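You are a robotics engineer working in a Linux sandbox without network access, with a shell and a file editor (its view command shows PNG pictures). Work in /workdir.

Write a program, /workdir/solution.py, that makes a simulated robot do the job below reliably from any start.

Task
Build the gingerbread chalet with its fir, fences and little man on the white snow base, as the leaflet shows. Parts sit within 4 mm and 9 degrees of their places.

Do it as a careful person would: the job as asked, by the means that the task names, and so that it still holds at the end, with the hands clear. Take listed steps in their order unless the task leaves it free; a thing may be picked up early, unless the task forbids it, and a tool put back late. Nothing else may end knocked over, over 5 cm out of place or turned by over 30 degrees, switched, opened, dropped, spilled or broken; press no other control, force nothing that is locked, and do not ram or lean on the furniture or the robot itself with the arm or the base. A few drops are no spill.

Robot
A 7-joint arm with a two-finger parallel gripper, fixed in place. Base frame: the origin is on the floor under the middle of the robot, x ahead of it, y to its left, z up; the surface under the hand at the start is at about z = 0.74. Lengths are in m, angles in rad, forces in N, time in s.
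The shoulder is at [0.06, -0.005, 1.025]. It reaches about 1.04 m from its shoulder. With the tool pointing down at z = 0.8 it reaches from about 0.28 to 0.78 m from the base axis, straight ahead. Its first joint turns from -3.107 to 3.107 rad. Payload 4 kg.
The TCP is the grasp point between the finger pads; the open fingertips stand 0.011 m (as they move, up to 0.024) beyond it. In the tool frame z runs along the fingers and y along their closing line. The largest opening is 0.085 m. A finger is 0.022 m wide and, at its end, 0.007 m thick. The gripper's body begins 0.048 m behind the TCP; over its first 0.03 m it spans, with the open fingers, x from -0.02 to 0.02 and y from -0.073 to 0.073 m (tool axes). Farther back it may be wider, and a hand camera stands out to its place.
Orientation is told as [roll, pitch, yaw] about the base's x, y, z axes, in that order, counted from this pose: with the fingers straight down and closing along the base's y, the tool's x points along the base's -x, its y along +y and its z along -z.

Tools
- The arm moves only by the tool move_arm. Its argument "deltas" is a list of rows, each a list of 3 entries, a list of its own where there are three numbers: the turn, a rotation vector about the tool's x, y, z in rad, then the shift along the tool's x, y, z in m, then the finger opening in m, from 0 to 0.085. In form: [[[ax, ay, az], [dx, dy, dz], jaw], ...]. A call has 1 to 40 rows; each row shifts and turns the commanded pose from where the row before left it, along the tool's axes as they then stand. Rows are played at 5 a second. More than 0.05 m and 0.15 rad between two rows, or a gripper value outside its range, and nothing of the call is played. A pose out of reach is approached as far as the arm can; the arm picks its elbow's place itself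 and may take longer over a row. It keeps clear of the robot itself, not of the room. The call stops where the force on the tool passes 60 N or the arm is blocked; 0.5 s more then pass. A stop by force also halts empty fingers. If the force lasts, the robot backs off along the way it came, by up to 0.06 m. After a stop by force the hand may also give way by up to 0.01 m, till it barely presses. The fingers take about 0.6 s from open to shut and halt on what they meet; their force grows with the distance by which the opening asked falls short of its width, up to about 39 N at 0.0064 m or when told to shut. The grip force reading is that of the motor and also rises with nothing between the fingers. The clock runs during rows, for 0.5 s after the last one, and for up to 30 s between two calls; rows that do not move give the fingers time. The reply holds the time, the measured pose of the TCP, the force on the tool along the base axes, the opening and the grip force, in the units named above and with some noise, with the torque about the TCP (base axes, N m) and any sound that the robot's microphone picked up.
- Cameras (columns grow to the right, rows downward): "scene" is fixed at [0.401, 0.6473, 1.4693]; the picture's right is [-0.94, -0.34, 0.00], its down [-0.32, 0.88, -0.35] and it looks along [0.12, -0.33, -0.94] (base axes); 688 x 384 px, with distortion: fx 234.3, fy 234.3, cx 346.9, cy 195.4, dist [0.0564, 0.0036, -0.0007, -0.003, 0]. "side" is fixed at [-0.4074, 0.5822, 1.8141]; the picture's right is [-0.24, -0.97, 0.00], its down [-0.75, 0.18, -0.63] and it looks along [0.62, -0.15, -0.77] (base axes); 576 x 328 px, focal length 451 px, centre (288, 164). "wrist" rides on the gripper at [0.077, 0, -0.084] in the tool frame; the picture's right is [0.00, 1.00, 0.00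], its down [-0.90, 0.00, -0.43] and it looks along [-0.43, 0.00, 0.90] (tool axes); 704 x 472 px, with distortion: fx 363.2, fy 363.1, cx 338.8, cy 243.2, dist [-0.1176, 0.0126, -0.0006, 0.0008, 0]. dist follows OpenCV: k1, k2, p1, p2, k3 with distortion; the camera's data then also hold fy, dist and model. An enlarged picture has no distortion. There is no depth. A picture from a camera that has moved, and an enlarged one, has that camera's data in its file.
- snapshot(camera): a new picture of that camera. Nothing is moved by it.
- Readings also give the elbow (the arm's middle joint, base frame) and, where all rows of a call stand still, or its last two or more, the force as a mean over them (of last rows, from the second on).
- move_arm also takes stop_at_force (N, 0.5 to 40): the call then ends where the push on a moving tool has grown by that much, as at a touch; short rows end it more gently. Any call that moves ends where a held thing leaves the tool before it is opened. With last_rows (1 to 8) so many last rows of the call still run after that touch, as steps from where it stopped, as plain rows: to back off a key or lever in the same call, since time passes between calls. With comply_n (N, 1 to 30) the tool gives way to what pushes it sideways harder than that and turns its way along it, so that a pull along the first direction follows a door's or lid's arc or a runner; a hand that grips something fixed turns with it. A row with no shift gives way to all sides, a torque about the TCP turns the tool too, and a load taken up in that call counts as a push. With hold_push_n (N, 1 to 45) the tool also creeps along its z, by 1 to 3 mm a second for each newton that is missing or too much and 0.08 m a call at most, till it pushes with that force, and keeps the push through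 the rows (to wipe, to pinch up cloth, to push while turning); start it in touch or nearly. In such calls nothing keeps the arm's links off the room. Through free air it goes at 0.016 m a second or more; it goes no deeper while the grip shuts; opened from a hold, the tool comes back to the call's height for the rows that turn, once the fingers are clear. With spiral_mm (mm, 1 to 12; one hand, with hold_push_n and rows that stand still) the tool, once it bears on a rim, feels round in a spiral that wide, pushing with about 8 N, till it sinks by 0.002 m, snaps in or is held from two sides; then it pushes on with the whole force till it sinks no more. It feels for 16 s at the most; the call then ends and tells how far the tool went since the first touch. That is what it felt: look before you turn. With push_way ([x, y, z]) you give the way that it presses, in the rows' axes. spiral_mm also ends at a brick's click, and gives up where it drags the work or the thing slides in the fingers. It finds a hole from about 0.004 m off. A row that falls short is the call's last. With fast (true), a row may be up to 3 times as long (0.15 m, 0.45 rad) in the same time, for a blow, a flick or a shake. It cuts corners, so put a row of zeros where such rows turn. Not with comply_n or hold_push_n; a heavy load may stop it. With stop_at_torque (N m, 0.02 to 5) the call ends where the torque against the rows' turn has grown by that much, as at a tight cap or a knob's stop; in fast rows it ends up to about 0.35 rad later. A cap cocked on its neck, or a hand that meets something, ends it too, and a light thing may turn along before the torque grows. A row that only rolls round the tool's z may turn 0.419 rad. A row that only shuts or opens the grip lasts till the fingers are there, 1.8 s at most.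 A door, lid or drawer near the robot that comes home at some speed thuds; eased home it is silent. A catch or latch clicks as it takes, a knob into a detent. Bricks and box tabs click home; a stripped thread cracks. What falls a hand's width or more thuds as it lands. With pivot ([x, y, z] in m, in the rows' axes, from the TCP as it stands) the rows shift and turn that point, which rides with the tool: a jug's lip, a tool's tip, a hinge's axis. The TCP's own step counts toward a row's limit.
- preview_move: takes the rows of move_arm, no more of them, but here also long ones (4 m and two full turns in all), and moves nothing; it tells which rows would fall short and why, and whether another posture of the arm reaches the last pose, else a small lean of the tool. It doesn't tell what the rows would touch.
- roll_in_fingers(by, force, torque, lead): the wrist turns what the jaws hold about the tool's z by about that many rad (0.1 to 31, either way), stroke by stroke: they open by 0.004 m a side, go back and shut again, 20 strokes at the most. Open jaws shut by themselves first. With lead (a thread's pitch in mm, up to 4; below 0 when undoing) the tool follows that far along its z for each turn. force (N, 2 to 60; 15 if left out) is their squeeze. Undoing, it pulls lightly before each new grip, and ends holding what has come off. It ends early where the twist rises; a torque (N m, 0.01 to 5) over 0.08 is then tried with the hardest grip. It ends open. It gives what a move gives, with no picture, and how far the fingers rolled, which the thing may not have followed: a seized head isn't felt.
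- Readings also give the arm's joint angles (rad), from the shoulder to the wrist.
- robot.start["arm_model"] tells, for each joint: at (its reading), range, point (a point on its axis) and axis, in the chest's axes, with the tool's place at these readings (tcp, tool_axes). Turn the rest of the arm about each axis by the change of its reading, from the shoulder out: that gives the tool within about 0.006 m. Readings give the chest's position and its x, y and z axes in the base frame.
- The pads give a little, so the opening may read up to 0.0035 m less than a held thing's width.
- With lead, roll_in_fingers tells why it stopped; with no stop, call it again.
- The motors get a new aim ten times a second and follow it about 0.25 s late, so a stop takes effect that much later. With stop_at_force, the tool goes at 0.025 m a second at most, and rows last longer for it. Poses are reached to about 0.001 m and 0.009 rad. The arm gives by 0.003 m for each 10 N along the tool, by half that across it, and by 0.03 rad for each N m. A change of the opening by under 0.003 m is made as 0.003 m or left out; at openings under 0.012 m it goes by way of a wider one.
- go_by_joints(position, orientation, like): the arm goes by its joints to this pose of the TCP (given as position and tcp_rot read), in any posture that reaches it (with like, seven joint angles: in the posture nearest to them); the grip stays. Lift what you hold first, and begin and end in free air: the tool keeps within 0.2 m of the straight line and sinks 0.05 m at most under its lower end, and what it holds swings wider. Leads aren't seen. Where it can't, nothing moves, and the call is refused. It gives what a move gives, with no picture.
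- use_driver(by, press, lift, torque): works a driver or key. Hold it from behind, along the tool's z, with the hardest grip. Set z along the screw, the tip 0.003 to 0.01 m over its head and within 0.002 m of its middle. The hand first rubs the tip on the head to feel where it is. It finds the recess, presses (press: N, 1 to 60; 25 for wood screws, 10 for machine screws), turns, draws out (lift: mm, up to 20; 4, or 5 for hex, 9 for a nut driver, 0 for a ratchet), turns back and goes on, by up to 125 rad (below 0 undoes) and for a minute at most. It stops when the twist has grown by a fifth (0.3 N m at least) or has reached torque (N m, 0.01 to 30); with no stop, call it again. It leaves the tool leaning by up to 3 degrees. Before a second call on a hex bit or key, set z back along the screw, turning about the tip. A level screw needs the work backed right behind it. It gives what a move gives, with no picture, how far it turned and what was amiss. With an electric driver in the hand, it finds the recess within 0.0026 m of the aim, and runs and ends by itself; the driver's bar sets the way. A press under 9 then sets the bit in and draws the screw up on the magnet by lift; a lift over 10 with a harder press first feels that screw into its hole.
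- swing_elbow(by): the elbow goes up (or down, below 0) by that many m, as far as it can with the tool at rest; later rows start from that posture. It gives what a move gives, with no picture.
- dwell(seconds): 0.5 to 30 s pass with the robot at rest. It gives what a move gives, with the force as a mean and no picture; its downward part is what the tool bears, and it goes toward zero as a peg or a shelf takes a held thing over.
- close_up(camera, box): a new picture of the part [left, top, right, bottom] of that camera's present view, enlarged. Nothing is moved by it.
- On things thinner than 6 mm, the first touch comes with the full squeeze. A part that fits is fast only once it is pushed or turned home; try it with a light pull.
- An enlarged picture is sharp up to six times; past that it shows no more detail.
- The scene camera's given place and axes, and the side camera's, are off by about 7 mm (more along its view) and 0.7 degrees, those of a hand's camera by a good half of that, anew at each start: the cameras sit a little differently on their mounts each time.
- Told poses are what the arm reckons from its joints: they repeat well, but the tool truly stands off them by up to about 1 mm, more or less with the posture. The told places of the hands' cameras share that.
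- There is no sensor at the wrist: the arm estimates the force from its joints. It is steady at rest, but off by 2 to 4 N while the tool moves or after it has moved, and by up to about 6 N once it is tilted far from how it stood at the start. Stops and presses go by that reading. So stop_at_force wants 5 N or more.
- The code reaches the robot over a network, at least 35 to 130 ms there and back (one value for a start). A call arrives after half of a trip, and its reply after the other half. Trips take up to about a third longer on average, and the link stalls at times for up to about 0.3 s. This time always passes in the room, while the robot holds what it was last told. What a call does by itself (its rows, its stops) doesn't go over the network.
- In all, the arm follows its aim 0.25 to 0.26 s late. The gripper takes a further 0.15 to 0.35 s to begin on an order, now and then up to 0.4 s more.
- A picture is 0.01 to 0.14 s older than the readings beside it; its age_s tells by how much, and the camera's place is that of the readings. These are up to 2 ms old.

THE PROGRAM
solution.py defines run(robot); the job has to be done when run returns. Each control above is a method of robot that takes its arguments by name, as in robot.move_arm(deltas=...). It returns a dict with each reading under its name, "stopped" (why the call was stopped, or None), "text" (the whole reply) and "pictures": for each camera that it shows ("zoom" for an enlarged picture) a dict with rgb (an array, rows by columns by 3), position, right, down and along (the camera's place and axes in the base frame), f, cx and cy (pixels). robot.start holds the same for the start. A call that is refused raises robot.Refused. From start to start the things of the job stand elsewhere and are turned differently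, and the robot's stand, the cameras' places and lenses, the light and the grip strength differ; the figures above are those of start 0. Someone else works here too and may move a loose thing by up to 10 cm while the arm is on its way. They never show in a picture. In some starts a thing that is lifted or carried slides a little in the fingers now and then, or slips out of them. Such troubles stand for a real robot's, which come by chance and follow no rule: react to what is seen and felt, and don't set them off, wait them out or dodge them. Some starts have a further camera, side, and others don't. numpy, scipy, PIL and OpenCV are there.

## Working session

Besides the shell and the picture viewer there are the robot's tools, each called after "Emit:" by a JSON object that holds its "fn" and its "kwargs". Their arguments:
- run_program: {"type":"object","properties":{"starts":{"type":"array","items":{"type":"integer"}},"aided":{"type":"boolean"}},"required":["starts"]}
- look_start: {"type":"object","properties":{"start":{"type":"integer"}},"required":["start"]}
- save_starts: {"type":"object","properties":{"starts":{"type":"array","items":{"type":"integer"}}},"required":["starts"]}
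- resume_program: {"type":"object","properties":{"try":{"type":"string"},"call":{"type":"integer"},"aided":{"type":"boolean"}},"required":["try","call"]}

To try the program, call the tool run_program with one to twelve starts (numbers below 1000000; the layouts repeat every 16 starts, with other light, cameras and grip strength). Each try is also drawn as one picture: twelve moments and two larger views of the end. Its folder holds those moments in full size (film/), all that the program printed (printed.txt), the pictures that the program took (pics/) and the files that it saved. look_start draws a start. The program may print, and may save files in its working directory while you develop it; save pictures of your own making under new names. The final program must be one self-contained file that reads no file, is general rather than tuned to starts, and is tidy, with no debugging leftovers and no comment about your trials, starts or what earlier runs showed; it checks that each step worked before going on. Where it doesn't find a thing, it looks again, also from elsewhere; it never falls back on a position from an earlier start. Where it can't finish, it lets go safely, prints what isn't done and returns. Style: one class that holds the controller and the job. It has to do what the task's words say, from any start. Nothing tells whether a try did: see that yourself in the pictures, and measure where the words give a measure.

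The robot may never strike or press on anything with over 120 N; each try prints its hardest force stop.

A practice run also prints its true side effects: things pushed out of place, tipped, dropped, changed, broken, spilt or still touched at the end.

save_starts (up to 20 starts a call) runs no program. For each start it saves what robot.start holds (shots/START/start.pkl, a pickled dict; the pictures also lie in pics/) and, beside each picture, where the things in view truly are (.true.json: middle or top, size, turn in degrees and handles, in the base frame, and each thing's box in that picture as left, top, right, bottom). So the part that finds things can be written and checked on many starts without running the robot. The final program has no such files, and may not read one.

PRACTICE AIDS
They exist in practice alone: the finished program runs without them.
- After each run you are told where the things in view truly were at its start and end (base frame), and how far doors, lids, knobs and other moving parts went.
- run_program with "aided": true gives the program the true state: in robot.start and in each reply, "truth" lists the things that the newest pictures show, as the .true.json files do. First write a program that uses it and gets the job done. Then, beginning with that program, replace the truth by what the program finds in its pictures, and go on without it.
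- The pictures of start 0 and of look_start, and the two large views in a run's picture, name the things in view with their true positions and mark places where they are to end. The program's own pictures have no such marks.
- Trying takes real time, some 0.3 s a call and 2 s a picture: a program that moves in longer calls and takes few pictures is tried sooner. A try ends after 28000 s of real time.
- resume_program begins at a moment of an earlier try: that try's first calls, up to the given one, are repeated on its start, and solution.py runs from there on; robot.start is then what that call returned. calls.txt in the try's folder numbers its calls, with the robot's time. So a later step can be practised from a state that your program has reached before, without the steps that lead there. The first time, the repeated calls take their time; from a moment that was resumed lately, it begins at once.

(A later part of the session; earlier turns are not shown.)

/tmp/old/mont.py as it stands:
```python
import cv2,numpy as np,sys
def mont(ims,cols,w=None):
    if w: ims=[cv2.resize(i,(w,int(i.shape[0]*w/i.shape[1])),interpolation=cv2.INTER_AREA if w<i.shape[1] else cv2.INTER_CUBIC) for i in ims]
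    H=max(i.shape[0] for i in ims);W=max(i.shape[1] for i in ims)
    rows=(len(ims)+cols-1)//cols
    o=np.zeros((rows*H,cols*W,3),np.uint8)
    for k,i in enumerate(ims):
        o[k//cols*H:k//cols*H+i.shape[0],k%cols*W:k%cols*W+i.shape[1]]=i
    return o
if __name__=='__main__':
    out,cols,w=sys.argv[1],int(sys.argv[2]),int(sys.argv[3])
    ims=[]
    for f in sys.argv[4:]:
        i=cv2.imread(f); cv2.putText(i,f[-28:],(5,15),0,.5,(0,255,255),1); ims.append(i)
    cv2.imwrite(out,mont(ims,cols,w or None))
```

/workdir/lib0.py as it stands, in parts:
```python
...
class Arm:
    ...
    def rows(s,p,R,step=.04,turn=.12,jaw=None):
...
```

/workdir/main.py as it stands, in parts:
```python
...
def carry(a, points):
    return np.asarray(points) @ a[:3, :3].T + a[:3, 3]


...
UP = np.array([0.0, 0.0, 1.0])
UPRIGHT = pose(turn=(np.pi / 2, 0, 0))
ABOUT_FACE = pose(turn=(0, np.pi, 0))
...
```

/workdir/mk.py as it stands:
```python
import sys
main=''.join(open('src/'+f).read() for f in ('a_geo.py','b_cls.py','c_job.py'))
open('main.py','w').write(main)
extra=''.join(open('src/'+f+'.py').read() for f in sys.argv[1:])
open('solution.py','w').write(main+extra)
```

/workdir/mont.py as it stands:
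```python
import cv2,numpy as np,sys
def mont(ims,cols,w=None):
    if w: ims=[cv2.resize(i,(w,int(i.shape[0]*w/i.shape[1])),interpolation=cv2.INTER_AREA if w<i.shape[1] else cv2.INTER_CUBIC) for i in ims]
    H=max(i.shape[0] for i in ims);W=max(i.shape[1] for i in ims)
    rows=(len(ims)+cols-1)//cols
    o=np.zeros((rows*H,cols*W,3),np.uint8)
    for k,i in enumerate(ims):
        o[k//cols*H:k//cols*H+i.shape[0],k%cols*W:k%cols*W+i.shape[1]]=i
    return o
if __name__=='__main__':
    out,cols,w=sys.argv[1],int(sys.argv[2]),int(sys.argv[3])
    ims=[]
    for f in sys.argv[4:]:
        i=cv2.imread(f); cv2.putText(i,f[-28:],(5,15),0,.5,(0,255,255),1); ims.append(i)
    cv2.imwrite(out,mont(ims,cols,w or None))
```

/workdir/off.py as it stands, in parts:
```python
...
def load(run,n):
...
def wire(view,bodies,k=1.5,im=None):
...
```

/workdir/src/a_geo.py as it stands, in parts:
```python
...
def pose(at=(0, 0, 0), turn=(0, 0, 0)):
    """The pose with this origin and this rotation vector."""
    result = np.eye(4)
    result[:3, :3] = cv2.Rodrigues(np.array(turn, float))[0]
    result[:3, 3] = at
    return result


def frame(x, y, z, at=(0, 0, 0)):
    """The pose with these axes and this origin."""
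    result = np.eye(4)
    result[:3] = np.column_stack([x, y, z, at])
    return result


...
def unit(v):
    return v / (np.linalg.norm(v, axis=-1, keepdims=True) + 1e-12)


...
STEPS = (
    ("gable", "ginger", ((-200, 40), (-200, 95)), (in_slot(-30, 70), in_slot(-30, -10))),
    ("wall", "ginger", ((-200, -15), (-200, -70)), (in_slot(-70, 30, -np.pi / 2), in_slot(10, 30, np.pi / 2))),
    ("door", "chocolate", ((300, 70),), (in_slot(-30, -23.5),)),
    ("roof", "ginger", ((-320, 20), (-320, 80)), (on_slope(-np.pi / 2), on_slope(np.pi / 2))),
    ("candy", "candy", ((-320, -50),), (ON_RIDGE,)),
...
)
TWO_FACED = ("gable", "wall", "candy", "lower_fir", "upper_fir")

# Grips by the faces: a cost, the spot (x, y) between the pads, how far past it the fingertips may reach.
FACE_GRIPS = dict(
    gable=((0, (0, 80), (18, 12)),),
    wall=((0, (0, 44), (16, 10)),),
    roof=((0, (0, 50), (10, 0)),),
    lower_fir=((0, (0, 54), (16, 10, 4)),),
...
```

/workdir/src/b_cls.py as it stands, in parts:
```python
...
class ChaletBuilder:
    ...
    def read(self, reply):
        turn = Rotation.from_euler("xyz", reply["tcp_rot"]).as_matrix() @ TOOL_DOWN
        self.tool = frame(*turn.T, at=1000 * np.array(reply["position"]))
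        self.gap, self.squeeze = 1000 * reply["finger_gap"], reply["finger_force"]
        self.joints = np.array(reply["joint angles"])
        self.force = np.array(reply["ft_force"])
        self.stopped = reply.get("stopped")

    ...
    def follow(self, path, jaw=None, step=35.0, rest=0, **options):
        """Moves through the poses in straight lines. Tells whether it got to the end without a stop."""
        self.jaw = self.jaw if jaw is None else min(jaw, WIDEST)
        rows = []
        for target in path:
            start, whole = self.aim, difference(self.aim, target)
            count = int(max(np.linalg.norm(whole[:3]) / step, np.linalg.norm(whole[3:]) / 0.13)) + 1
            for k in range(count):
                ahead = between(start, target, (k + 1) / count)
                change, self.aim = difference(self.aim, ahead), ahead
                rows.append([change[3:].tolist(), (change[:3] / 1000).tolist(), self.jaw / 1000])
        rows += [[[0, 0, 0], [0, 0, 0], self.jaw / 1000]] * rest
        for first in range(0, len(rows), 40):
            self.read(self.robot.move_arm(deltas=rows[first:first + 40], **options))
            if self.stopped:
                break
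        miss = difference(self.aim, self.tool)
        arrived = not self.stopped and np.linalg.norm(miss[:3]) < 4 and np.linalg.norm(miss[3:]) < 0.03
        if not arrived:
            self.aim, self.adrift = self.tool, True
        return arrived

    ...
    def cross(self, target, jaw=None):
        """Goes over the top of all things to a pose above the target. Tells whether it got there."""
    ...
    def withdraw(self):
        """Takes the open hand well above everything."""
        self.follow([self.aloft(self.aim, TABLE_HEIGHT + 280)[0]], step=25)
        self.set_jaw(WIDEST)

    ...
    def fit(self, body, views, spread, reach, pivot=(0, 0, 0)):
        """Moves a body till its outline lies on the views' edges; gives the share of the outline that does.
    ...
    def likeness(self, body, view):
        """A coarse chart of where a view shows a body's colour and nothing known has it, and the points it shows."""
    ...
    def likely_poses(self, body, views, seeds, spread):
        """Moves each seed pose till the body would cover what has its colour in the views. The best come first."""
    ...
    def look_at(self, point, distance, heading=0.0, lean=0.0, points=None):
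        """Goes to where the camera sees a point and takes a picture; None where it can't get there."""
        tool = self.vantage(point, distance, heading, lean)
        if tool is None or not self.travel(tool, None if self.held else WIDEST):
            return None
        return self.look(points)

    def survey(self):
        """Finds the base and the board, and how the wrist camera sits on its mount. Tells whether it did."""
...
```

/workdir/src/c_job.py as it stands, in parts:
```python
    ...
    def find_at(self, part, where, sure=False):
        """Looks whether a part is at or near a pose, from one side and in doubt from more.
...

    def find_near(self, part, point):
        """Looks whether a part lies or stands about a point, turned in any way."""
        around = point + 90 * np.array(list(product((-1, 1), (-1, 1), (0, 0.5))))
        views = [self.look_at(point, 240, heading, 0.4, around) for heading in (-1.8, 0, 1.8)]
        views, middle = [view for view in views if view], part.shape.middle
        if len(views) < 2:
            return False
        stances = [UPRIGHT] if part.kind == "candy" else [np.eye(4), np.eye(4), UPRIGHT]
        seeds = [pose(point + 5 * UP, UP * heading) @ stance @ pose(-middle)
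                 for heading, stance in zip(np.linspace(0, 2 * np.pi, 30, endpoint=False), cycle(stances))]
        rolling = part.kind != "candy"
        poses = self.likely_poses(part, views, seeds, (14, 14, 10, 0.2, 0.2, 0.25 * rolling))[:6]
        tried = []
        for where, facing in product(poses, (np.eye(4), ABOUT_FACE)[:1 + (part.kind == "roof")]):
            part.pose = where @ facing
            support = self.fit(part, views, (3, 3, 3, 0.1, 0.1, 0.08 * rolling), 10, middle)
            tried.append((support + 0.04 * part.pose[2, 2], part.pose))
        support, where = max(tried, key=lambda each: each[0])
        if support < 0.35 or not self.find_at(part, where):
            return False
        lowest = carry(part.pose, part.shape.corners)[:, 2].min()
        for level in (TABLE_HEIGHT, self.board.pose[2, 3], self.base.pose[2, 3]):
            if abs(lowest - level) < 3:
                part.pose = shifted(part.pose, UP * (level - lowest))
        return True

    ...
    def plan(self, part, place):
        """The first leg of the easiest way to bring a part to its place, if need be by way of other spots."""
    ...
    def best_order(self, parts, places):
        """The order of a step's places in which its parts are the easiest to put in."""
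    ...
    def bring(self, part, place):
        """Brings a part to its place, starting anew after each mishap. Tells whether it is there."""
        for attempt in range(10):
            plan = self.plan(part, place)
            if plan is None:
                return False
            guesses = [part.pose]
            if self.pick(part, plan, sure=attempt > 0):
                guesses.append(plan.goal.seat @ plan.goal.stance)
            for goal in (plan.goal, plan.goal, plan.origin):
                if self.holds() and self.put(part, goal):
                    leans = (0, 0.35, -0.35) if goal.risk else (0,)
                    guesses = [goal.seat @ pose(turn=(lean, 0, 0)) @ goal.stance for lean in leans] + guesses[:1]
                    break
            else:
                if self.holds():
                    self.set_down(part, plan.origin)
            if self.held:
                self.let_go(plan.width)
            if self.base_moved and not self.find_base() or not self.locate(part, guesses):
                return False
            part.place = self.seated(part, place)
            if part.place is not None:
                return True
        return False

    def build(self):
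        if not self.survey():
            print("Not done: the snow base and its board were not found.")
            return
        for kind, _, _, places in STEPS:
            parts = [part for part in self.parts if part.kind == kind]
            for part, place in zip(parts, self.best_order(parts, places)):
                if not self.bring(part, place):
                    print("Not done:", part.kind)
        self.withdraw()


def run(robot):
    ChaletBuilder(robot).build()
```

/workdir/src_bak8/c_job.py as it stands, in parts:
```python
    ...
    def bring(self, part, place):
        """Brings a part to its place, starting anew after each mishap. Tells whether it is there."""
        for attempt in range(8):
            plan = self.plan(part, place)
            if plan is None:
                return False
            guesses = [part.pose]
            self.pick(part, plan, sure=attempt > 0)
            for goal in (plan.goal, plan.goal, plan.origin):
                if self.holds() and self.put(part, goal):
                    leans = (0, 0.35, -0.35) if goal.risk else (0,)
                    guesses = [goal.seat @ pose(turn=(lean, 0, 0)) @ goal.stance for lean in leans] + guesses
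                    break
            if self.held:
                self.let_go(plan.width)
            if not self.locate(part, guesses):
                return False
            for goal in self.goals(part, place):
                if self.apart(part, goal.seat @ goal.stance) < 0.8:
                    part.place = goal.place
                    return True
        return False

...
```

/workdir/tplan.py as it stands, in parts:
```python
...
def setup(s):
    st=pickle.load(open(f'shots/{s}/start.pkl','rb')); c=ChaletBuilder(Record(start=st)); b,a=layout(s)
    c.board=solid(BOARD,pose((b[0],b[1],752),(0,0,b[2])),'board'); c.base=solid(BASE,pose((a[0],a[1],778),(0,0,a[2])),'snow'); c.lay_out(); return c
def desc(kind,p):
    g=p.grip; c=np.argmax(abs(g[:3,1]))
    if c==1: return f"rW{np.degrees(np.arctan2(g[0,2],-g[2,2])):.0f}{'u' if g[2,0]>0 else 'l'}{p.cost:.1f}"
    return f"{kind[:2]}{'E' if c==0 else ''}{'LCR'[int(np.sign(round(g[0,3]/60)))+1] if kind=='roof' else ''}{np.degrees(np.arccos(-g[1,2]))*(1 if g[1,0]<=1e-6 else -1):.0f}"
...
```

```bash
cd /workdir && python3 - <<'E'
p='src/a_geo.py'; s=open(p).read()
s=s.replace('''    gable=((0, (0, 80), (18, 12)),),
    wall=((0, (0, 44), (16, 10)),),
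''','''    gable=((0, (0, 80), (18, 12)), (2, (-33, 52), (10, 4)), (2, (33, 52), (10, 4))),
    wall=((0, (0, 44), (16, 10)), (2, (-22, 44), (10, 4)), (2, (22, 44), (10, 4))),
''')
s=s.replace('''TWO_FACED = ("gable", "wall", "candy", "lower_fir", "upper_fir")
''','''TWO_FACED = ("gable", "wall", "candy", "lower_fir", "upper_fir")
RESTS_ON = dict(roof="gable", candy="roof", upper_fir="lower_fir")
''')
open(p,'w').write(s)

p='src/b_cls.py'; s=open(p).read()
s=s.replace('''            self.read(self.robot.move_arm(deltas=rows[first:first + 40], **options))
            if self.stopped:
''','''            try:
                self.read(self.robot.move_arm(deltas=rows[first:first + 40], **options))
            except self.robot.Refused:
                self.stopped = "refused"
            if self.stopped:
''')
open(p,'w').write(s)

p='src/c_job.py'; s=open(p).read()
s=s.replace("for attempt in range(10):\n            plan","for attempt in range(8):\n            plan")
old=s[s.index("    def build(self):"):s.index("def run(robot):")]
new='''    def missing(self):
        return [part.kind for part in self.parts if part.place is None]

    def build(self):
        """Does the leaflet's steps in their order and tells what, if anything, is left undone."""
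        if not self.survey():
            print("Nothing is built: the snow base on its board was not found.")
            return
        for kind, _, _, places in STEPS:
            if RESTS_ON.get(kind) in self.missing():
                continue
            parts = [part for part in self.parts if part.kind == kind]
            for part, place in 2 * list(zip(parts, self.best_order(parts, places))):  # one may be in the other's way
                if part.place is None and not part.lost:
                    self.bring(part, place)
        self.withdraw()
        print("Not in place: " + ", ".join(self.missing()) if self.missing() else "The chalet is built.")


'''
s=s.replace(old,new)
open(p,'w').write(s)
E
export OMP_NUM_THREADS=1; python3 mk.py; cat > t32.py <<'E'
from tplan import *
c=setup(7)
g=c.parts[0]; 
for mid,y,z in (([549.6,-6.8,797.1],[-0.03,1,0],[-1,-0.03,0]),([430,-100,797.1],[0,1,0],[-1,0,0]),([560,-100,797.1],[1,0,0],[0,1,0])):
    y=unit(np.array(y,float)); z=unit(np.array(z,float)); R=frame(np.cross(y,z),y,z); g.pose=pose(mid)@R@pose(-g.shape.middle); g.place=None
    o=''
    for _ in range(4):
        t=time.time(); p=c.plan(g,STEPS[0][3][0])
        if not p: o+='NONE'; break
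        o+=f'{desc("gable",p)} at {p.grip[:3,3].round()} cost {p.cost:.1f} {time.time()-t:.0f}s > '; g.pose=p.goal.seat@p.goal.stance
        if p.goal.place is not None: break
    print(o)
E
python3 t32.py & python3 tplan.py 7 3 12; wait
```

```text
NONE
ga40 at [43. 64.  0.] cost 3.0 1s > 
NONE
7 ga0 ga0 wa0 wa0 doE20 roC0 roC40[-161  -15   58]>rW50u1.8 caE0 lo0 up0 feE0 feE0 ma0 15
3 ga0 ga10 wa0 wa0 doE20 roC0 roC40[-161  -70   58]>rW-40u1.6 caE0 lo0 up20 feE0 feE0 ma0 22
12 ga0 ga0 wa0 wa0 doE20 roC0 roC60[-281   20   58]>rW-40u1.5 caE0 lo0 up0 feE0 feE0 ma0 20
```

```bash
cd /workdir && cp -r src src_bak9 && python3 mk.py dev drop && python3 -c "import solution"
```

```text
(no output)
```

Emit:
{"fn": "run_program", "kwargs": {"starts": [4,9], "aided": true}}

```text
start 4: the program ran to its end; ended at 2544 s after 1611 calls; force stops 0; side effects: none; picture: runs/032_start4/film.png
truly, at the start (base frame, m): snow base middle [0.444, 0.34, 0.765], turned 37.0 degrees; gingerbread gable middle [0.299, 0.527, 0.805], turned -45.0 degrees; gingerbread wall middle [0.222, 0.449, 0.781], turned -45.0 degrees; gingerbread roof middle [0.199, 0.597, 0.791], turned -45.0 degrees; white chocolate fence middle [0.599, 0.119, 0.772], turned -45.0 degrees; gingerbread gable middle [0.337, 0.567, 0.805], turned -45.0 degrees; gingerbread wall middle [0.26, 0.488, 0.781], turned -45.0 degrees; gingerbread roof middle [0.241, 0.64, 0.791], turned -45.0 degrees; white chocolate fence middle [0.637, 0.159, 0.772], turned -45.0 degrees; candy stick middle [0.15, 0.548, 0.766], turned -127.0 degrees; chocolate door middle [0.676, 0.198, 0.779], turned -45.0 degrees; fir half with a split top middle [0.573, 0.257, 0.79], turned -45.0 degrees; fir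 half with a split foot middle [0.612, 0.296, 0.799], turned -45.0 degrees; gingerbread man middle [0.513, 0.197, 0.787], turned -45.0 degrees; chalet board middle [0.413, 0.359, 0.752], turned -45.0 degrees
truly, at the end (base frame, m): snow base middle [0.444, 0.34, 0.765], turned 37.0 degrees; gingerbread gable middle [0.341, 0.499, 0.766], turned -57.0 degrees; gingerbread wall middle [0.434, 0.371, 0.795], turned -53.0 degrees; gingerbread roof middle [0.199, 0.597, 0.791], turned -45.0 degrees; white chocolate fence middle [0.501, 0.295, 0.786], turned 37.0 degrees; gingerbread gable middle [0.427, 0.315, 0.819], turned 36.0 degrees; gingerbread wall middle [0.289, 0.403, 0.757], turned -48.0 degrees; gingerbread roof middle [0.241, 0.64, 0.791], turned -45.0 degrees; white chocolate fence middle [0.424, 0.237, 0.786], turned 37.0 degrees; candy stick middle [0.15, 0.548, 0.766], turned -129.0 degrees; chocolate door middle [0.527, 0.249, 0.756], turned 31.0 degrees; fir half with a split top middle [0.485, 0.415, 0.804], turned 37.0 degrees; fir half with a split foot middle [0.557, 0.283, 0.765], turned -68.0 degrees; gingerbread man middle [0.527, 0.216, 0.765], turned -6.0 degrees; chalet board middle [0.413, 0.359, 0.752], turned -45.0 degrees; chalet leaflet middle [0.627, 0.58, 0.873], turned -55.0 degrees
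Not in place: gable, wall, door, roof, roof, candy, upper_fir, man

start 9: the program ran to its end; ended at 2621 s after 1726 calls; force stops 0; side effects: none; picture: runs/032_start9/film.png
truly, at the start (base frame, m): snow base middle [0.592, 0.358, 0.765], turned -43.0 degrees; gingerbread gable middle [0.449, 0.514, 0.805], turned -45.0 degrees; gingerbread wall middle [0.371, 0.437, 0.781], turned -45.0 degrees; gingerbread roof middle [0.35, 0.585, 0.791], turned -45.0 degrees; white chocolate fence middle [0.745, 0.104, 0.772], turned -45.0 degrees; gingerbread gable middle [0.488, 0.553, 0.805], turned -45.0 degrees; gingerbread wall middle [0.41, 0.476, 0.781], turned -45.0 degrees; gingerbread roof middle [0.393, 0.628, 0.791], turned -45.0 degrees; white chocolate fence middle [0.784, 0.143, 0.772], turned -45.0 degrees; candy stick middle [0.301, 0.536, 0.766], turned -127.0 degrees; chocolate door middle [0.823, 0.182, 0.779], turned -45.0 degrees; fir half with a split top middle [0.721, 0.242, 0.79], turned -45.0 degrees; fir half with a split foot middle [0.76, 0.281, 0.799], turned -45.0 degrees; gingerbread man middle [0.661, 0.182, 0.787], turned -45.0 degrees; chalet board middle [0.562, 0.345, 0.752], turned -45.0 degrees
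truly, at the end (base frame, m): snow base middle [0.592, 0.358, 0.765], turned -43.0 degrees; gingerbread gable middle [0.479, 0.522, 0.767], turned -145.0 degrees; gingerbread wall middle [0.62, 0.373, 0.795], turned -132.0 degrees; gingerbread roof middle [0.35, 0.585, 0.791], turned -45.0 degrees; white chocolate fence middle [0.558, 0.295, 0.786], turned 137.0 degrees; gingerbread gable middle [0.564, 0.371, 0.819], turned 137.0 degrees; gingerbread wall middle [0.448, 0.469, 0.781], turned -64.0 degrees; gingerbread roof middle [0.393, 0.628, 0.791], turned -45.0 degrees; white chocolate fence middle [0.488, 0.359, 0.786], turned 138.0 degrees; candy stick middle [0.301, 0.536, 0.766], turned -127.0 degrees; chocolate door middle [0.805, 0.221, 0.766], turned -138.0 degrees; fir half with a split top middle [0.673, 0.331, 0.804], turned -44.0 degrees; fir half with a split foot middle [0.686, 0.253, 0.767], turned -21.0 degrees; gingerbread man middle [0.616, 0.269, 0.801], turned 137.0 degrees; chalet board middle [0.562, 0.345, 0.752], turned -45.0 degrees; chalet leaflet middle [0.742, 0.617, 0.873], turned -29.0 degrees
Not in place: gable, wall, door, roof, roof, candy, upper_fir
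```

```bash
cd /workdir; for s in 4 9; do echo == $s; grep -E "DROP|NEAR|PLAN|BRING|TRUE new|PICK ->|PUT ->|Trace" runs/032_start$s/log.txt | sed -E 's/gingerbread |white chocolate |chocolate |fir half with a //; s/ +/ /g' | cut -c1-105 | awk '/NEAR -> False/{printf " xF"; next} /NEAR c/{printf "\n N%s%s%s", $5,","$6,","$7; next} {printf "\n%s", $0}' | tr '\n' ';' | sed 's/; *[0-9]* DROP/\nDROP/g' | cut -c1-900; echo; done
```

```text
== 4
; 11 TRUE new chalet leaflet [627 580 873] -55.0 0; 87 PICK -> True
DROP at [312 510 971]; 98 PUT -> False; 116 TRUE new gable [348 526 800] -46.0 45; 116 TRUE new gable [346 575 805] -45.0 14; N[313,526,761] xF; N[368,558,753] xF; N[352,408,753] xF; N[413,463,753] xF; N[343,504,753] xF; N[309,380,753] xF; N[351,611,753] xF; N[439,504,753] xF; N[388,528,753] xF; N[184,620,761] xF; N[503,211,753] xF; N[557,265,753] xF; 483 BRING c325 gable False; 490 PICK -> False; 538 PICK -> True; 544 TRUE new gable [340 500 766] -57.0 93; 561 PUT -> True; 569 TRUE new gable [427 315 819] 37.0 0; 569 BRING c378 gable True; 599 PICK -> True
DROP at [315 427 952]; 609 PUT -> False; 626 TRUE new wall [289 403 757] -48.0 90; N[305,394,753]; 685 NEAR -> True [288.9 404.1 758.0] y [-0.74 -0.67 -0.00] z [-0.00 0.00 -1.00]; 685 PLAN wall None 115s; 685 BRING c465 wall False; 743 PICK -> True; 769 PUT -> True; 778 TRUE new wall [434 371 795] -53.0 0; 778 BRING c515 wall True; 778 PLAN wall None 109s; 778 BRING c515 wall False; 860 PICK -> True
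DROP at [520 269 945]; 871 PUT -> False; 888 TRUE new door [527 249 756] 31.0 90; N[522,254,753] xF; N[406,307,810] xF; N[436,330,807] xF; N[307,364,753] xF; N[597,305,770] xF; N[413,392,783] xF; N[460,466,753] xF; N[293,534,753] xF; N[369,398,761] xF; N[411,397,820] xF; N[336,557,761] xF; N[306,441,753] xF; 1306 BRING c830 door False; 1340 PICK -> True
DROP at [573 258 962]; 1350 PUT -> False; 1391 PICK -> True; 1414 PUT -> True; 1424 TRUE new split top [485 415 804] 37.0 0; 1424 BRING c916 lower_fir True; 1455 PICK -> True
DROP at [602 309 1004]; 1468 PUT -> False; 1491 TRUE new split foot [557 283 765] -68.0 91; N[554,285,753]; 1569 NEAR -> True [556.9 283.3 765.6] y [-0.93 -0.37 -0.02] z [-0.04 0.05 1.00]; 1569 PLAN upper_fir None 131s; 1569 BRING c1015 upper_fir False; 1569 PLAN upper_fir None 126s; 1569 BRING c1015 upper_fir False; 1631 PICK -> True
DROP at [575 183 943]; 1643 PUT -> False; 1660 TRUE new fence [573 183 772] -17.0 0; N[569,174,753]; 1710 NEAR -> True [572.8 183.8 773.6] y [0.00 -0.01 1.00] z [-0.30 -0.96 -0.01]; 1741 PICK -> True; 1763 PUT -> True; 1771 TRUE new fence [501 295 786] 37.0 0; 1771 BRING c1140 fence True; 1800 PICK -> True
DROP at [620 171 950]; 1811 PUT -> False; 1829 TRUE new fence [637 187 763] -48.0 110; N[632,183,757]; 1893 NEAR -> True [636.8 188.7 764.0] y [0.70 0.63 -0.34] z [0.23 0.24 0.94]; 1893 PLAN fence 9.4 to [-320 -112 0] up -0.0 97s; 1950 PICK -> True; 1967 PUT -> True; 1972 TRUE new fence [106 504 756] 91.0 90; 1972 PLAN fence 3.8 to [300 15 0] up 1.0 39s; 2035 PICK -> True; 2070 PUT -> True; 2105 PICK -> True; 2127 PUT -> True; 2135 TRUE new fence [424 237 786] 37.0 0; 2135 BRING c1344 fence True; 2146 PICK -> False; 2171 PICK -> True
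DROP at [531 259 959]; 2182 PUT -> False; 2201 TRUE new man [527 216 765] -6.0 88; N[527,224,753] xF; N[462,335,816] xF; N[452,487,753] xF; N[398,299,809] xF; N[451,327,848] xF; N[414,299,852] xF; N[283,400,763] xF; N[358,551,753] xF; N[589,116,1061] xF; N[346,470,753] xF; N[295,521,761] xF; 2540 BRING c1608 man False

== 9
; 11 TRUE new chalet leaflet [742 617 873] -29.0 0; 90 PICK -> True
DROP at [528 476 972]; 104 PUT -> False; 122 TRUE new gable [509 491 802] -131.0 26; N[494,482,753] xF; N[538,516,753] xF; N[436,555,753] xF; N[463,449,753] xF; N[528,465,764] xF; N[370,457,761] xF; N[348,621,753] xF; N[321,531,753] xF; N[653,196,755] xF; 409 BRING c277 gable False; 485 PICK -> True; 493 TRUE new gable [486 514 767] -133.0 90; 512 PUT -> True; 522 TRUE new gable [564 371 819] 137.0 0; 522 BRING c363 gable True; 555 PICK -> True
DROP at [449 470 952]; 565 PUT -> False; 583 TRUE new wall [450 470 781] -67.0 0; N[535,501,753] xF; N[426,456,753] xF; N[452,424,753] xF; N[375,452,757] xF; N[448,516,753]; 865 NEAR -> True [511.3 504.8 769.5] y [0.73 -0.67 -0.11] z [0.08 -0.08 0.99]; 865 PLAN wall 5.3 to [83 22 26] up 1.0 8s; 1002 PICK -> False; 1013 TRUE new gable [479 522 767] -145.0 90; N[519,512,753] xF; N[475,567,753] xF; N[426,455,753] xF; N[453,423,753] xF; N[366,455,761] xF; N[353,659,761] xF; N[271,575,768] xF; N[655,193,763] xF; 1335 BRING c870 wall False; 1359 PICK -> True; 1389 PUT -> True; 1397 TRUE new wall [620 373 795] -132.0 0; 1397 BRING c912 wall True; 1427 PICK -> True
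DROP at [764 244 954]; 1437 PUT -> False; 1453 TRUE new door [805 221 766] -141.0 90; N[595,361,779] xF; N[800,221,753] xF; N[510,472,753] xF; N[546,395,789] xF; N[404,610,782] xF; N[428,546,761] xF; N[374,556,786] xF; N[581,349,811] xF; N[543,397,857] xF; N[544,400,753] xF; N[448,471,753] xF; 1774 BRING c1157 door False; 1795 PICK -> True
DROP at [679 295 960]; 1804 PUT -> False; 1821 TRUE new split top [678 297 816] -42.0 0; N[676,282,779]; 1867 NEAR -> True [678.5 295.8 816.6] y [0.00 0.00 1.00] z [-0.67 -0.74 0.00]; 1877 PICK -> True; 1898 PUT -> True; 1902 TRUE new split top [673 331 804] -43.0 0; 1902 BRING c1254 lower_fir True; 1937 PICK -> True
DROP at [713 305 963]; 1954 PUT -> False; 1970 TRUE new split foot [686 253 767] -21.0 101; N[703,268,753]; 2017 NEAR -> True [686.8 252.8 769.3] y [-0.50 -0.84 -0.19] z [0.44 -0.44 0.79]; 2017 PLAN upper_fir None 4s; 2017 BRING c1336 upper_fir False; 2017 PLAN upper_fir None 4s; 2017 BRING c1336 upper_fir False; 2046 PICK -> True
DROP at [720 158 952]; 2057 PUT -> False; 2075 TRUE new fence [720 158 772] -45.0 0; N[598,378,778] xF; N[738,105,753]; 2160 NEAR -> True [719.7 158.7 773.4] y [-0.00 -0.01 1.00] z [0.71 0.71 0.01]; 2188 PICK -> True; 2213 PUT -> True; 2223 TRUE new fence [558 295 786] 137.0 0; 2223 BRING c1468 fence True; 2245 PICK -> True
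DROP at [743 178 945]; 2258 PUT -> False; 2285 TRUE new fence [743 178 777] -46.0 12; N[599,378,778] xF; N[735,163,753]; 2383 NEAR -> True [743.0 177.6 778.6] y [-0.13 0.16 0.98] z [0.72 0.69 -0.02]; 2402 PICK -> True; 2431 PUT -> True; 2439 TRUE new fence [488 359 786] 138.0 0; 2439 BRING c1600 fence True; 2472 PICK -> True
DROP at [633 240 957]; 2480 PUT -> False; 2497 TRUE new man [632 241 813] -44.0 0; N[616,197,753]; 2554 NEAR -> True [632.1 239.3 814.3] y [0.01 -0.02 1.00] z [0.69 0.72 0.01]; 2578 PICK -> True; 2604 PUT -> True; 2618 TRUE new man [616 269 801] 137.0 0; 2618 BRING c1724 man True
```

```bash
cd /workdir && cat > t33.py <<'E'
# replay of find_near on logged views
from off import *
import re,os
from multiprocessing import Pool
N=dict(gable='gable',wall='wall',door='door',roof='roof',candy='candy',lower_fir='split top',upper_fir='split foot',fence='fence',man='man')
def cases(run):
    L=open(f'runs/{run}/log.txt').read().split('\n'); truth={}; out=[]; seen=set()
    for i,l in enumerate(L):
        if 'DROP' in l: truth={}
        m=re.search(r'TRUE new (.*) \[(.*)\] (\S+) (\S+)',l)
        if m:
            for k,v in N.items():
                if m[1].endswith(v): truth.setdefault(k,(np.array(m[2].split(),float),m[3],m[4]))
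        m=re.search(r'NEAR c\d+ (\w+) \[(.*)\]',l)
        if m and m[1] in truth:
            p=np.array(m[2].split(),float); t=truth[m[1]]; ch=[]
            for x in L[i+1:i+8]:
                if 'NEAR' in x: break
                k=re.search(r'chart(\d+)',x)
                if k: ch.append(int(k[1]))
            if len(ch)>1 and np.linalg.norm((p-t[0])[:2])<62: out.append((run,m[1],p,t,ch))
    return out
def setup(a):
    run,kind,p,t,ch=a; views=[]
    for n in ch: c,b,v,d=load(run,n); views+=v
    return c,b,views
def go(a):
    run,kind,p,t,ch=a; c,b,views=setup(a)
    import time; t0=time.time()
    support,where=c.best_pose(b,views,p)
    e=np.linalg.norm(carry(where,b.shape.middle)-t[0])
    return f'{run[2:3]}{run[-1]}:{ch[0]} {kind} tilt {t[2]} off {np.linalg.norm((p-t[0])[:2]):.0f} -> {support:.2f} err {e:.1f} {"OK" if e<4 else "--"} tilt {np.degrees(np.arccos(where[2,1])):.0f} {time.time()-t0:.0f}s'
if os.environ.get('SET'): exec(os.environ['SET'],vars(main))
ALL=[x for r in ('031_start7','032_start4','032_start9') for x in cases(r)]
if __name__=='__main__':
    kinds=os.environ.get('K','').split()
    with Pool(2) as p:
        R=p.map(go,[x for x in ALL if not kinds or x[1] in kinds],1)
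    if len(sys.argv)<2: print('\n'.join(R))
    else: print('\n'.join(r for r in R if 'OK' not in r))
    print(sum('OK' in r for r in R),len(R))
E
python3 - <<'E'
p='src/c_job.py'; s=open(p).read()
old=s[s.index("    def find_near(self"):s.index("        lowest = carry(part.pose, part.shape.corners)[:, 2].min()\n        for level")]
new='''    def best_pose(self, part, views, point):
        """The support and the pose, turned in any way, that suit the views best for a part about a point."""
        middle = part.shape.middle
        stances = [UPRIGHT] if part.kind == "candy" else [np.eye(4), np.eye(4), UPRIGHT]
        seeds = [pose(point + 5 * UP, UP * heading) @ stance @ pose(-middle)
                 for heading, stance in zip(np.linspace(0, 2 * np.pi, 30, endpoint=False), cycle(stances))]
        rolling = part.kind != "candy"
        poses = self.likely_poses(part, views, seeds, (14, 14, 10, 0.2, 0.2, 0.25 * rolling))[:6]
        tried = []
        for where, facing in product(poses, (np.eye(4), ABOUT_FACE)[:1 + (part.kind == "roof")]):
            part.pose = where @ facing
            support = self.fit(part, views, (3, 3, 3, 0.1, 0.1, 0.08 * rolling), 10, middle)
            tried.append((support + 0.04 * part.pose[2, 2], part.pose))
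        return max(tried, key=lambda each: each[0])

    def find_near(self, part, point):
        """Looks whether a part lies or stands about a point."""
        around = point + 90 * np.array(list(product((-1, 1), (-1, 1), (0, 0.5))))
        views = [self.look_at(point, 240, heading, 0.4, around) for heading in (-1.8, 0, 1.8)]
        views = [view for view in views if view]
        if len(views) < 2:
            return False
        support, where = self.best_pose(part, views, point)
        if support < 0.35 or not self.find_at(part, where):
            return False
'''
s=s.replace(old,new); open(p,'w').write(s)
E
export OMP_NUM_THREADS=1; python3 mk.py; time python3 t33.py
```

```text
17:15 gable tilt 90 off 55 -> 0.34 err 26.6 -- tilt 164 2s
17:24 gable tilt 90 off 14 -> 0.39 err 17.5 -- tilt 45 2s
17:36 gable tilt 90 off 37 -> 0.39 err 5.4 -- tilt 12 2s
17:166 roof tilt 40 off 23 -> 0.81 err 1.1 OK tilt 94 4s
17:547 lower_fir tilt 41 off 9 -> 0.87 err 1.4 OK tilt 41 2s
17:579 upper_fir tilt 0 off 18 -> 0.95 err 1.3 OK tilt 0 2s
17:655 fence tilt 0 off 26 -> 0.94 err 1.9 OK tilt 0 2s
17:906 man tilt 86 off 6 -> 0.54 err 6.0 -- tilt 90 2s
24:19 gable tilt 45 off 35 -> 0.29 err 57.8 -- tilt 171 2s
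24:28 gable tilt 45 off 38 -> 0.32 err 62.3 -- tilt 19 2s
24:58 gable tilt 45 off 23 -> 0.31 err 57.7 -- tilt 90 2s
24:97 gable tilt 45 off 40 -> 0.32 err 71.3 -- tilt 4 2s
24:158 wall tilt 90 off 18 -> 0.69 err 1.6 OK tilt 89 2s
24:193 door tilt 90 off 7 -> 0.73 err 0.9 OK tilt 89 2s
24:338 upper_fir tilt 91 off 4 -> 0.65 err 0.7 OK tilt 90 2s
24:358 fence tilt 0 off 10 -> 0.89 err 1.8 OK tilt 0 2s
24:391 fence tilt 110 off 6 -> 0.97 err 1.6 OK tilt 108 2s
24:453 man tilt 88 off 8 -> 0.64 err 3.7 OK tilt 87 2s
29:16 gable tilt 26 off 17 -> 0.25 err 59.2 -- tilt 15 2s
29:25 gable tilt 26 off 38 -> 0.23 err 40.3 -- tilt 43 2s
29:55 gable tilt 26 off 32 -> 0.26 err 36.1 -- tilt 26 2s
29:138 wall tilt 0 off 28 -> 0.41 err 68.9 -- tilt 59 2s
29:152 wall tilt 0 off 46 -> 0.63 err 71.7 -- tilt 88 2s
29:178 wall tilt 0 off 46 -> 0.60 err 70.9 -- tilt 96 2s
29:228 wall tilt 0 off 28 -> 0.41 err 70.0 -- tilt 63 2s
29:238 wall tilt 0 off 47 -> 0.60 err 65.5 -- tilt 91 2s
29:414 lower_fir tilt 0 off 15 -> 0.93 err 0.9 OK tilt 0 2s
29:444 upper_fir tilt 101 off 23 -> 0.70 err 0.8 OK tilt 101 2s
29:470 fence tilt 0 off 56 -> 0.90 err 1.5 OK tilt 0 2s
29:513 fence tilt 12 off 17 -> 0.98 err 1.3 OK tilt 12 2s
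29:546 man tilt 0 off 47 -> 0.90 err 0.8 OK tilt 0 2s
15 31
real	0m32.114s
user	1m2.601s
sys	0m0.420s
```

```bash
cd /workdir && export OMP_NUM_THREADS=1; cat > t34.py <<'E'
from t33 import *
rows=[]
for key in sys.argv[1:]:
    a=[x for x in ALL if f'{x[0][2:3]}{x[0][-1]}:{x[4][0]}'==key][0]; c,b,views=setup(a)
    s,w=c.best_pose(b,views,a[2]); b.pose=w; row=[]
    for v in views[:2]:
        row.append(cv2.resize(wire(v,[b],1),(400,270),interpolation=cv2.INTER_AREA))
        row.append(cv2.cvtColor(cv2.resize(np.uint8(127+127*c.likeness(b,v)[0]),(400,270),interpolation=cv2.INTER_NEAREST),cv2.COLOR_GRAY2BGR))
    rows.append(np.hstack(row))
cv2.imwrite('v/a.jpg',np.vstack(rows))
E
python3 t34.py 24:19 29:16 29:138 17:24; grep -A22 "NEAR c.* door \[522" runs/032_start4/log.txt | tail -14 | cut -c1-120;  grep -A24 "NEAR c.* man \[527" runs/032_start4/log.txt | tail -15 | cut -c1-120; grep -A24 "NEAR c.* door \[800" runs/032_start9/log.txt | head -16 | cut -c1-120
```

```text
  939 fit201 L[96, 97, 98] door 0.46/316 [-1.41 1.31 4.30][-3 330 -27]
  947 fit202 L[99] door 0.25/98 [-0.13 1.92 0.15][3 -1 8]
  947   filled 0.80
  947 FIND c612 door False 0.00 [0.00 0.00 0.00][0 0 0]
  947 NEAR -> False [524.9 254.0 756.2] y [-0.53 0.81 0.23] z [0.06 0.31 -0.95]
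  947 NEAR c612 door [406 307 810]
  971 chart203 L100
  971 chart204 L101
  971 chart205 L102
  971 fit206 L[100, 101, 102] door 0.10/164 [-0.47 2.04 1.24][46 10 12]
  971 fit207 L[100, 101, 102] door 0.13/151 [0.06 0.19 1.11][-29 -30 7]
  971 fit208 L[100, 101, 102] door 0.26/19 [-0.27 -0.43 -0.20][2 1 8]
  971 fit209 L[100, 101, 102] door 0.67/19 [0.66 0.34 -0.15][123 -4 10]
  971 fit210 L[100, 101, 102] door 0.32/36 [-1.32 1.57 -0.09][39 25 14]
 2263 fit462 L[227] man 0.53/128 [-0.94 1.50 -1.51][2 -9 -11]
 2263   filled 0.88
 2270 fit463 L[227, 228] man 0.51/255 [-1.67 0.89 -0.53][-20 -19 -21]
 2270   filled 0.86
 2270 fit464 L[227, 228] man 0.42/247 [-1.80 0.26 0.79][34 134 -28]
 2270   filled 0.85
 2282 fit465 L[227, 228, 229] man 0.42/378 [-1.68 0.73 -0.44][-18 -15 -23]
 2282   filled 0.88
 2282 fit466 L[227, 228, 229] man 0.41/373 [-1.54 0.72 1.35][-35 119 -24]
 2282   filled 0.85
 2282 FIND c1443 man False 0.00 [0.00 0.00 0.00][0 0 0]
 2282 NEAR -> False [525.9 218.2 767.5] y [-0.09 -1.00 0.04] z [-0.05 0.05 1.00]
 2282 NEAR c1443 man [462 335 816]
 2302 chart467 L230
 2302 chart468 L231
 1493 NEAR c980 door [800 221 753]
 1493 NEAR -> False [575.2 364.8 742.4] y [0.23 -0.27 0.93] z [-0.58 -0.81 -0.09]
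 1493 NEAR c980 door [510 472 753]
 1521 chart319 L151
 1521 chart320 L152
 1521 chart321 L153
 1521 fit322 L[151, 152, 153] door 0.22/296 [0.94 0.24 -2.54][11 -57 56]
 1521 fit323 L[151, 152, 153] door 0.21/300 [1.21 0.86 -2.58][18 -68 71]
 1521 fit324 L[151, 152, 153] door 0.21/286 [-2.03 1.32 2.17][14 16 -36]
 1521 fit325 L[151, 152, 153] door 0.22/279 [-2.80 0.30 1.95][39 7 -84]
 1521 fit326 L[151, 152, 153] door 0.23/274 [-3.21 -0.58 2.07][23 17 -77]
 1521 fit327 L[151, 152, 153] door 0.30/252 [-7.19 0.30 -0.20][-67 49 4]
 1521 NEAR -> False [519.9 475.5 763.1] y [-0.79 -0.60 0.13] z [0.61 -0.77 0.19]
 1521 NEAR c995 door [546 395 789]
 1545 chart328 L154
 1545 chart329 L155
```

View /workdir/v/a.jpg

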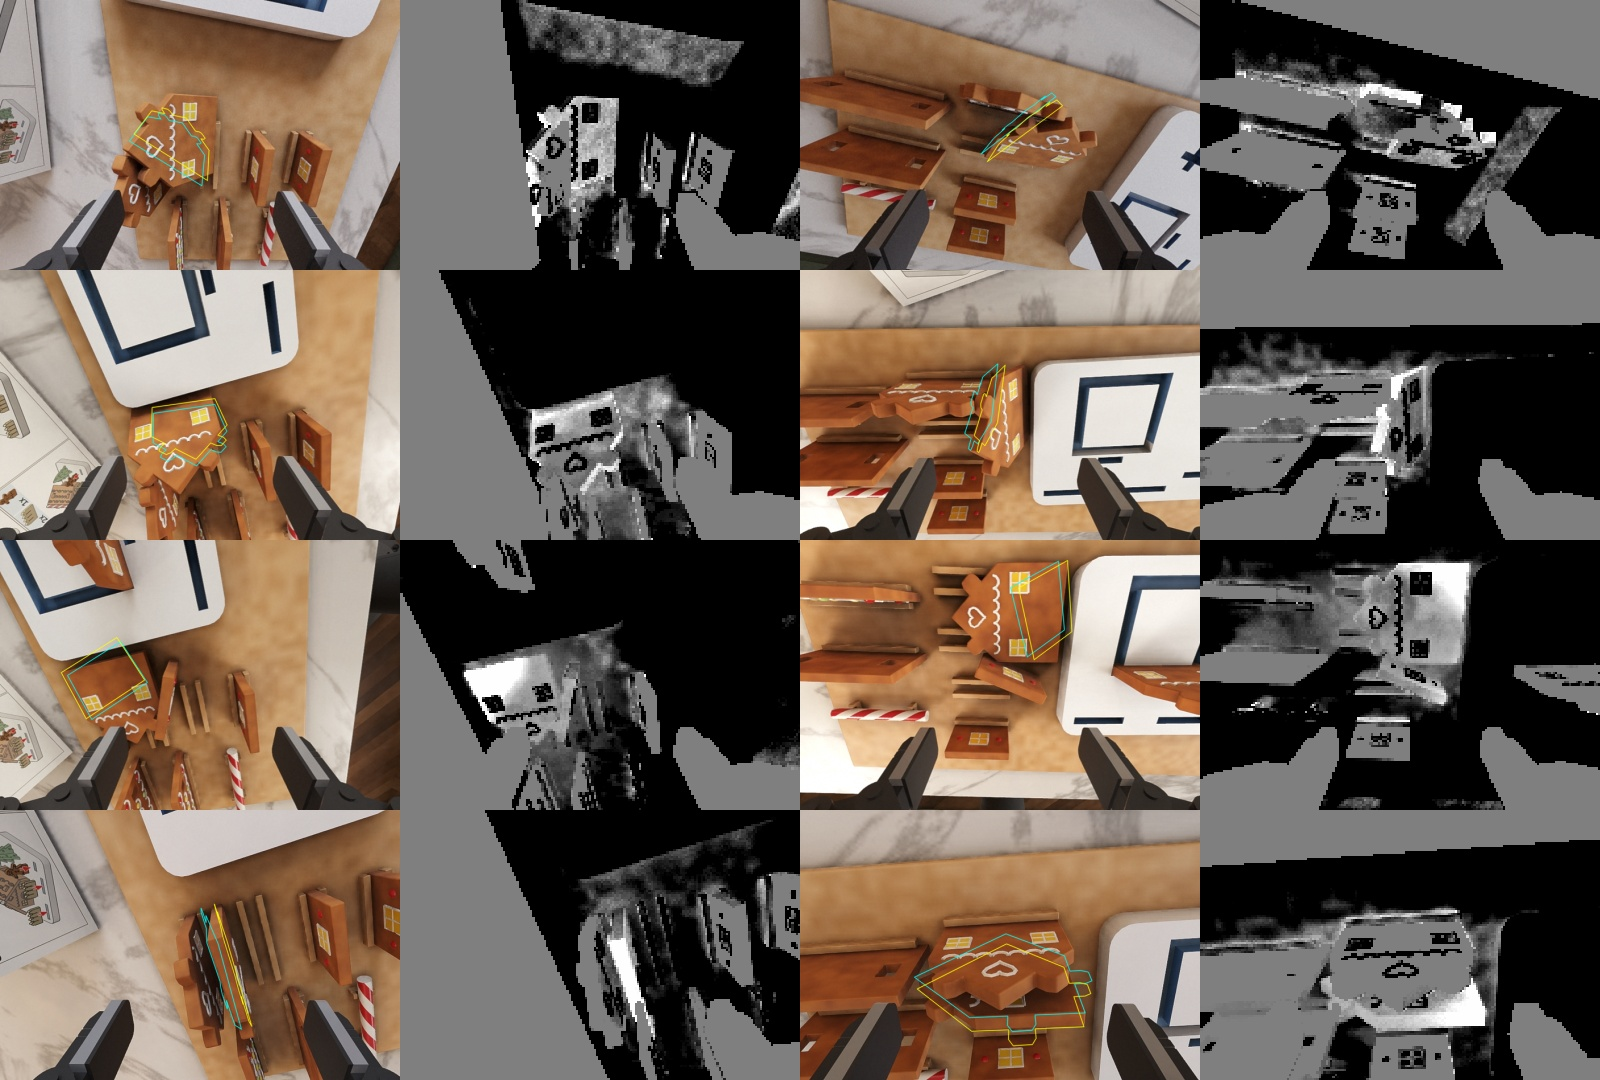

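```bash
cd /workdir && export OMP_NUM_THREADS=1; head -22 runs/032_start4/log.txt | cut -c1-130; grep -c "base" runs/032_start4/log.txt; grep -E " base 0\.[0-4]" runs/032_start[49]/log.txt | head; python3 - <<'E'
from off import *
ims=[]
for n in (19,20):
    c,b,views,d=load('032_start4',n); ims.append(wire(views[0],[c.base]+c.rails[:4],1))
cv2.imwrite('v/a.jpg',np.hstack([cv2.resize(i,(700,470)) for i in ims]))
E
```

```text
   11    TRUE new chalet leaflet [627 580 873] -55.0 0
   11 fit1 L[1] base 0.46/989 [0.37 -0.16 0.50][-0 0 9]
   13 fit2 L[2] base 0.46/988 [0.07 -0.32 0.39][-0 0 9]
   14 fit3 L[3] base 1.00/989 [0.92 0.73 11.73][0 1 8]
   23 fit4 L[4] base 0.96/926 [5.48 1.35 -2.38][1 -1 -0]
   28 fit5 L[5] base 0.85/869 [0.41 -6.18 0.31][2 3 2]
   35 fit6 L[6] base 0.89/927 [0.06 5.01 0.12][-9 -2 0]
   40 fit7 L[7] base 0.93/952 [-6.31 0.52 0.88][-2 5 -2]
   48 fit8 L[8] base 0.91/881 [1.02 -6.17 -0.38][1 -4 1]
   54 fit9 L[9] base 0.95/858 [0.05 5.93 -1.14][3 -8 2]
   54 mount [3.06 -1.46 9.13][4 -2 -7] base [444.2 341.2 778.8] balance [1.01 1.02 1.02]
   70 fit10 L[10, 11] board 0.98/266 [12.08 -0.85 -0.01][-0 -0 8]
   70 PICK c52 gable [0 87 0] [0.00 -1.00 0.00] [-1.00 0.00 0.00] cost 0.01 True real 82
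   78 fit11 L[12] gable 0.81/91 [-1.13 -0.02 -0.11][3 -1 0]
   78   filled 0.96
   82  settle 0 [-0.1 0.3 -0.7] [3 0 -2] F [0.2 0.2 0.4]
   85  grasp True 9.6/3.1 9.6/3.3 9.6/3.0 9.6/2.9
   87 PICK -> True
   87 PUT c64 gable True
   90 DROP at [312 510 971]
   91 TEXT None | None ['heard: thud']
   98 PUT -> False
25
runs/032_start4/log.txt:   11 fit1 L[1] base 0.46/989 [0.37 -0.16 0.50][-0 0 9]
runs/032_start4/log.txt:   13 fit2 L[2] base 0.46/988 [0.07 -0.32 0.39][-0 0 9]
```

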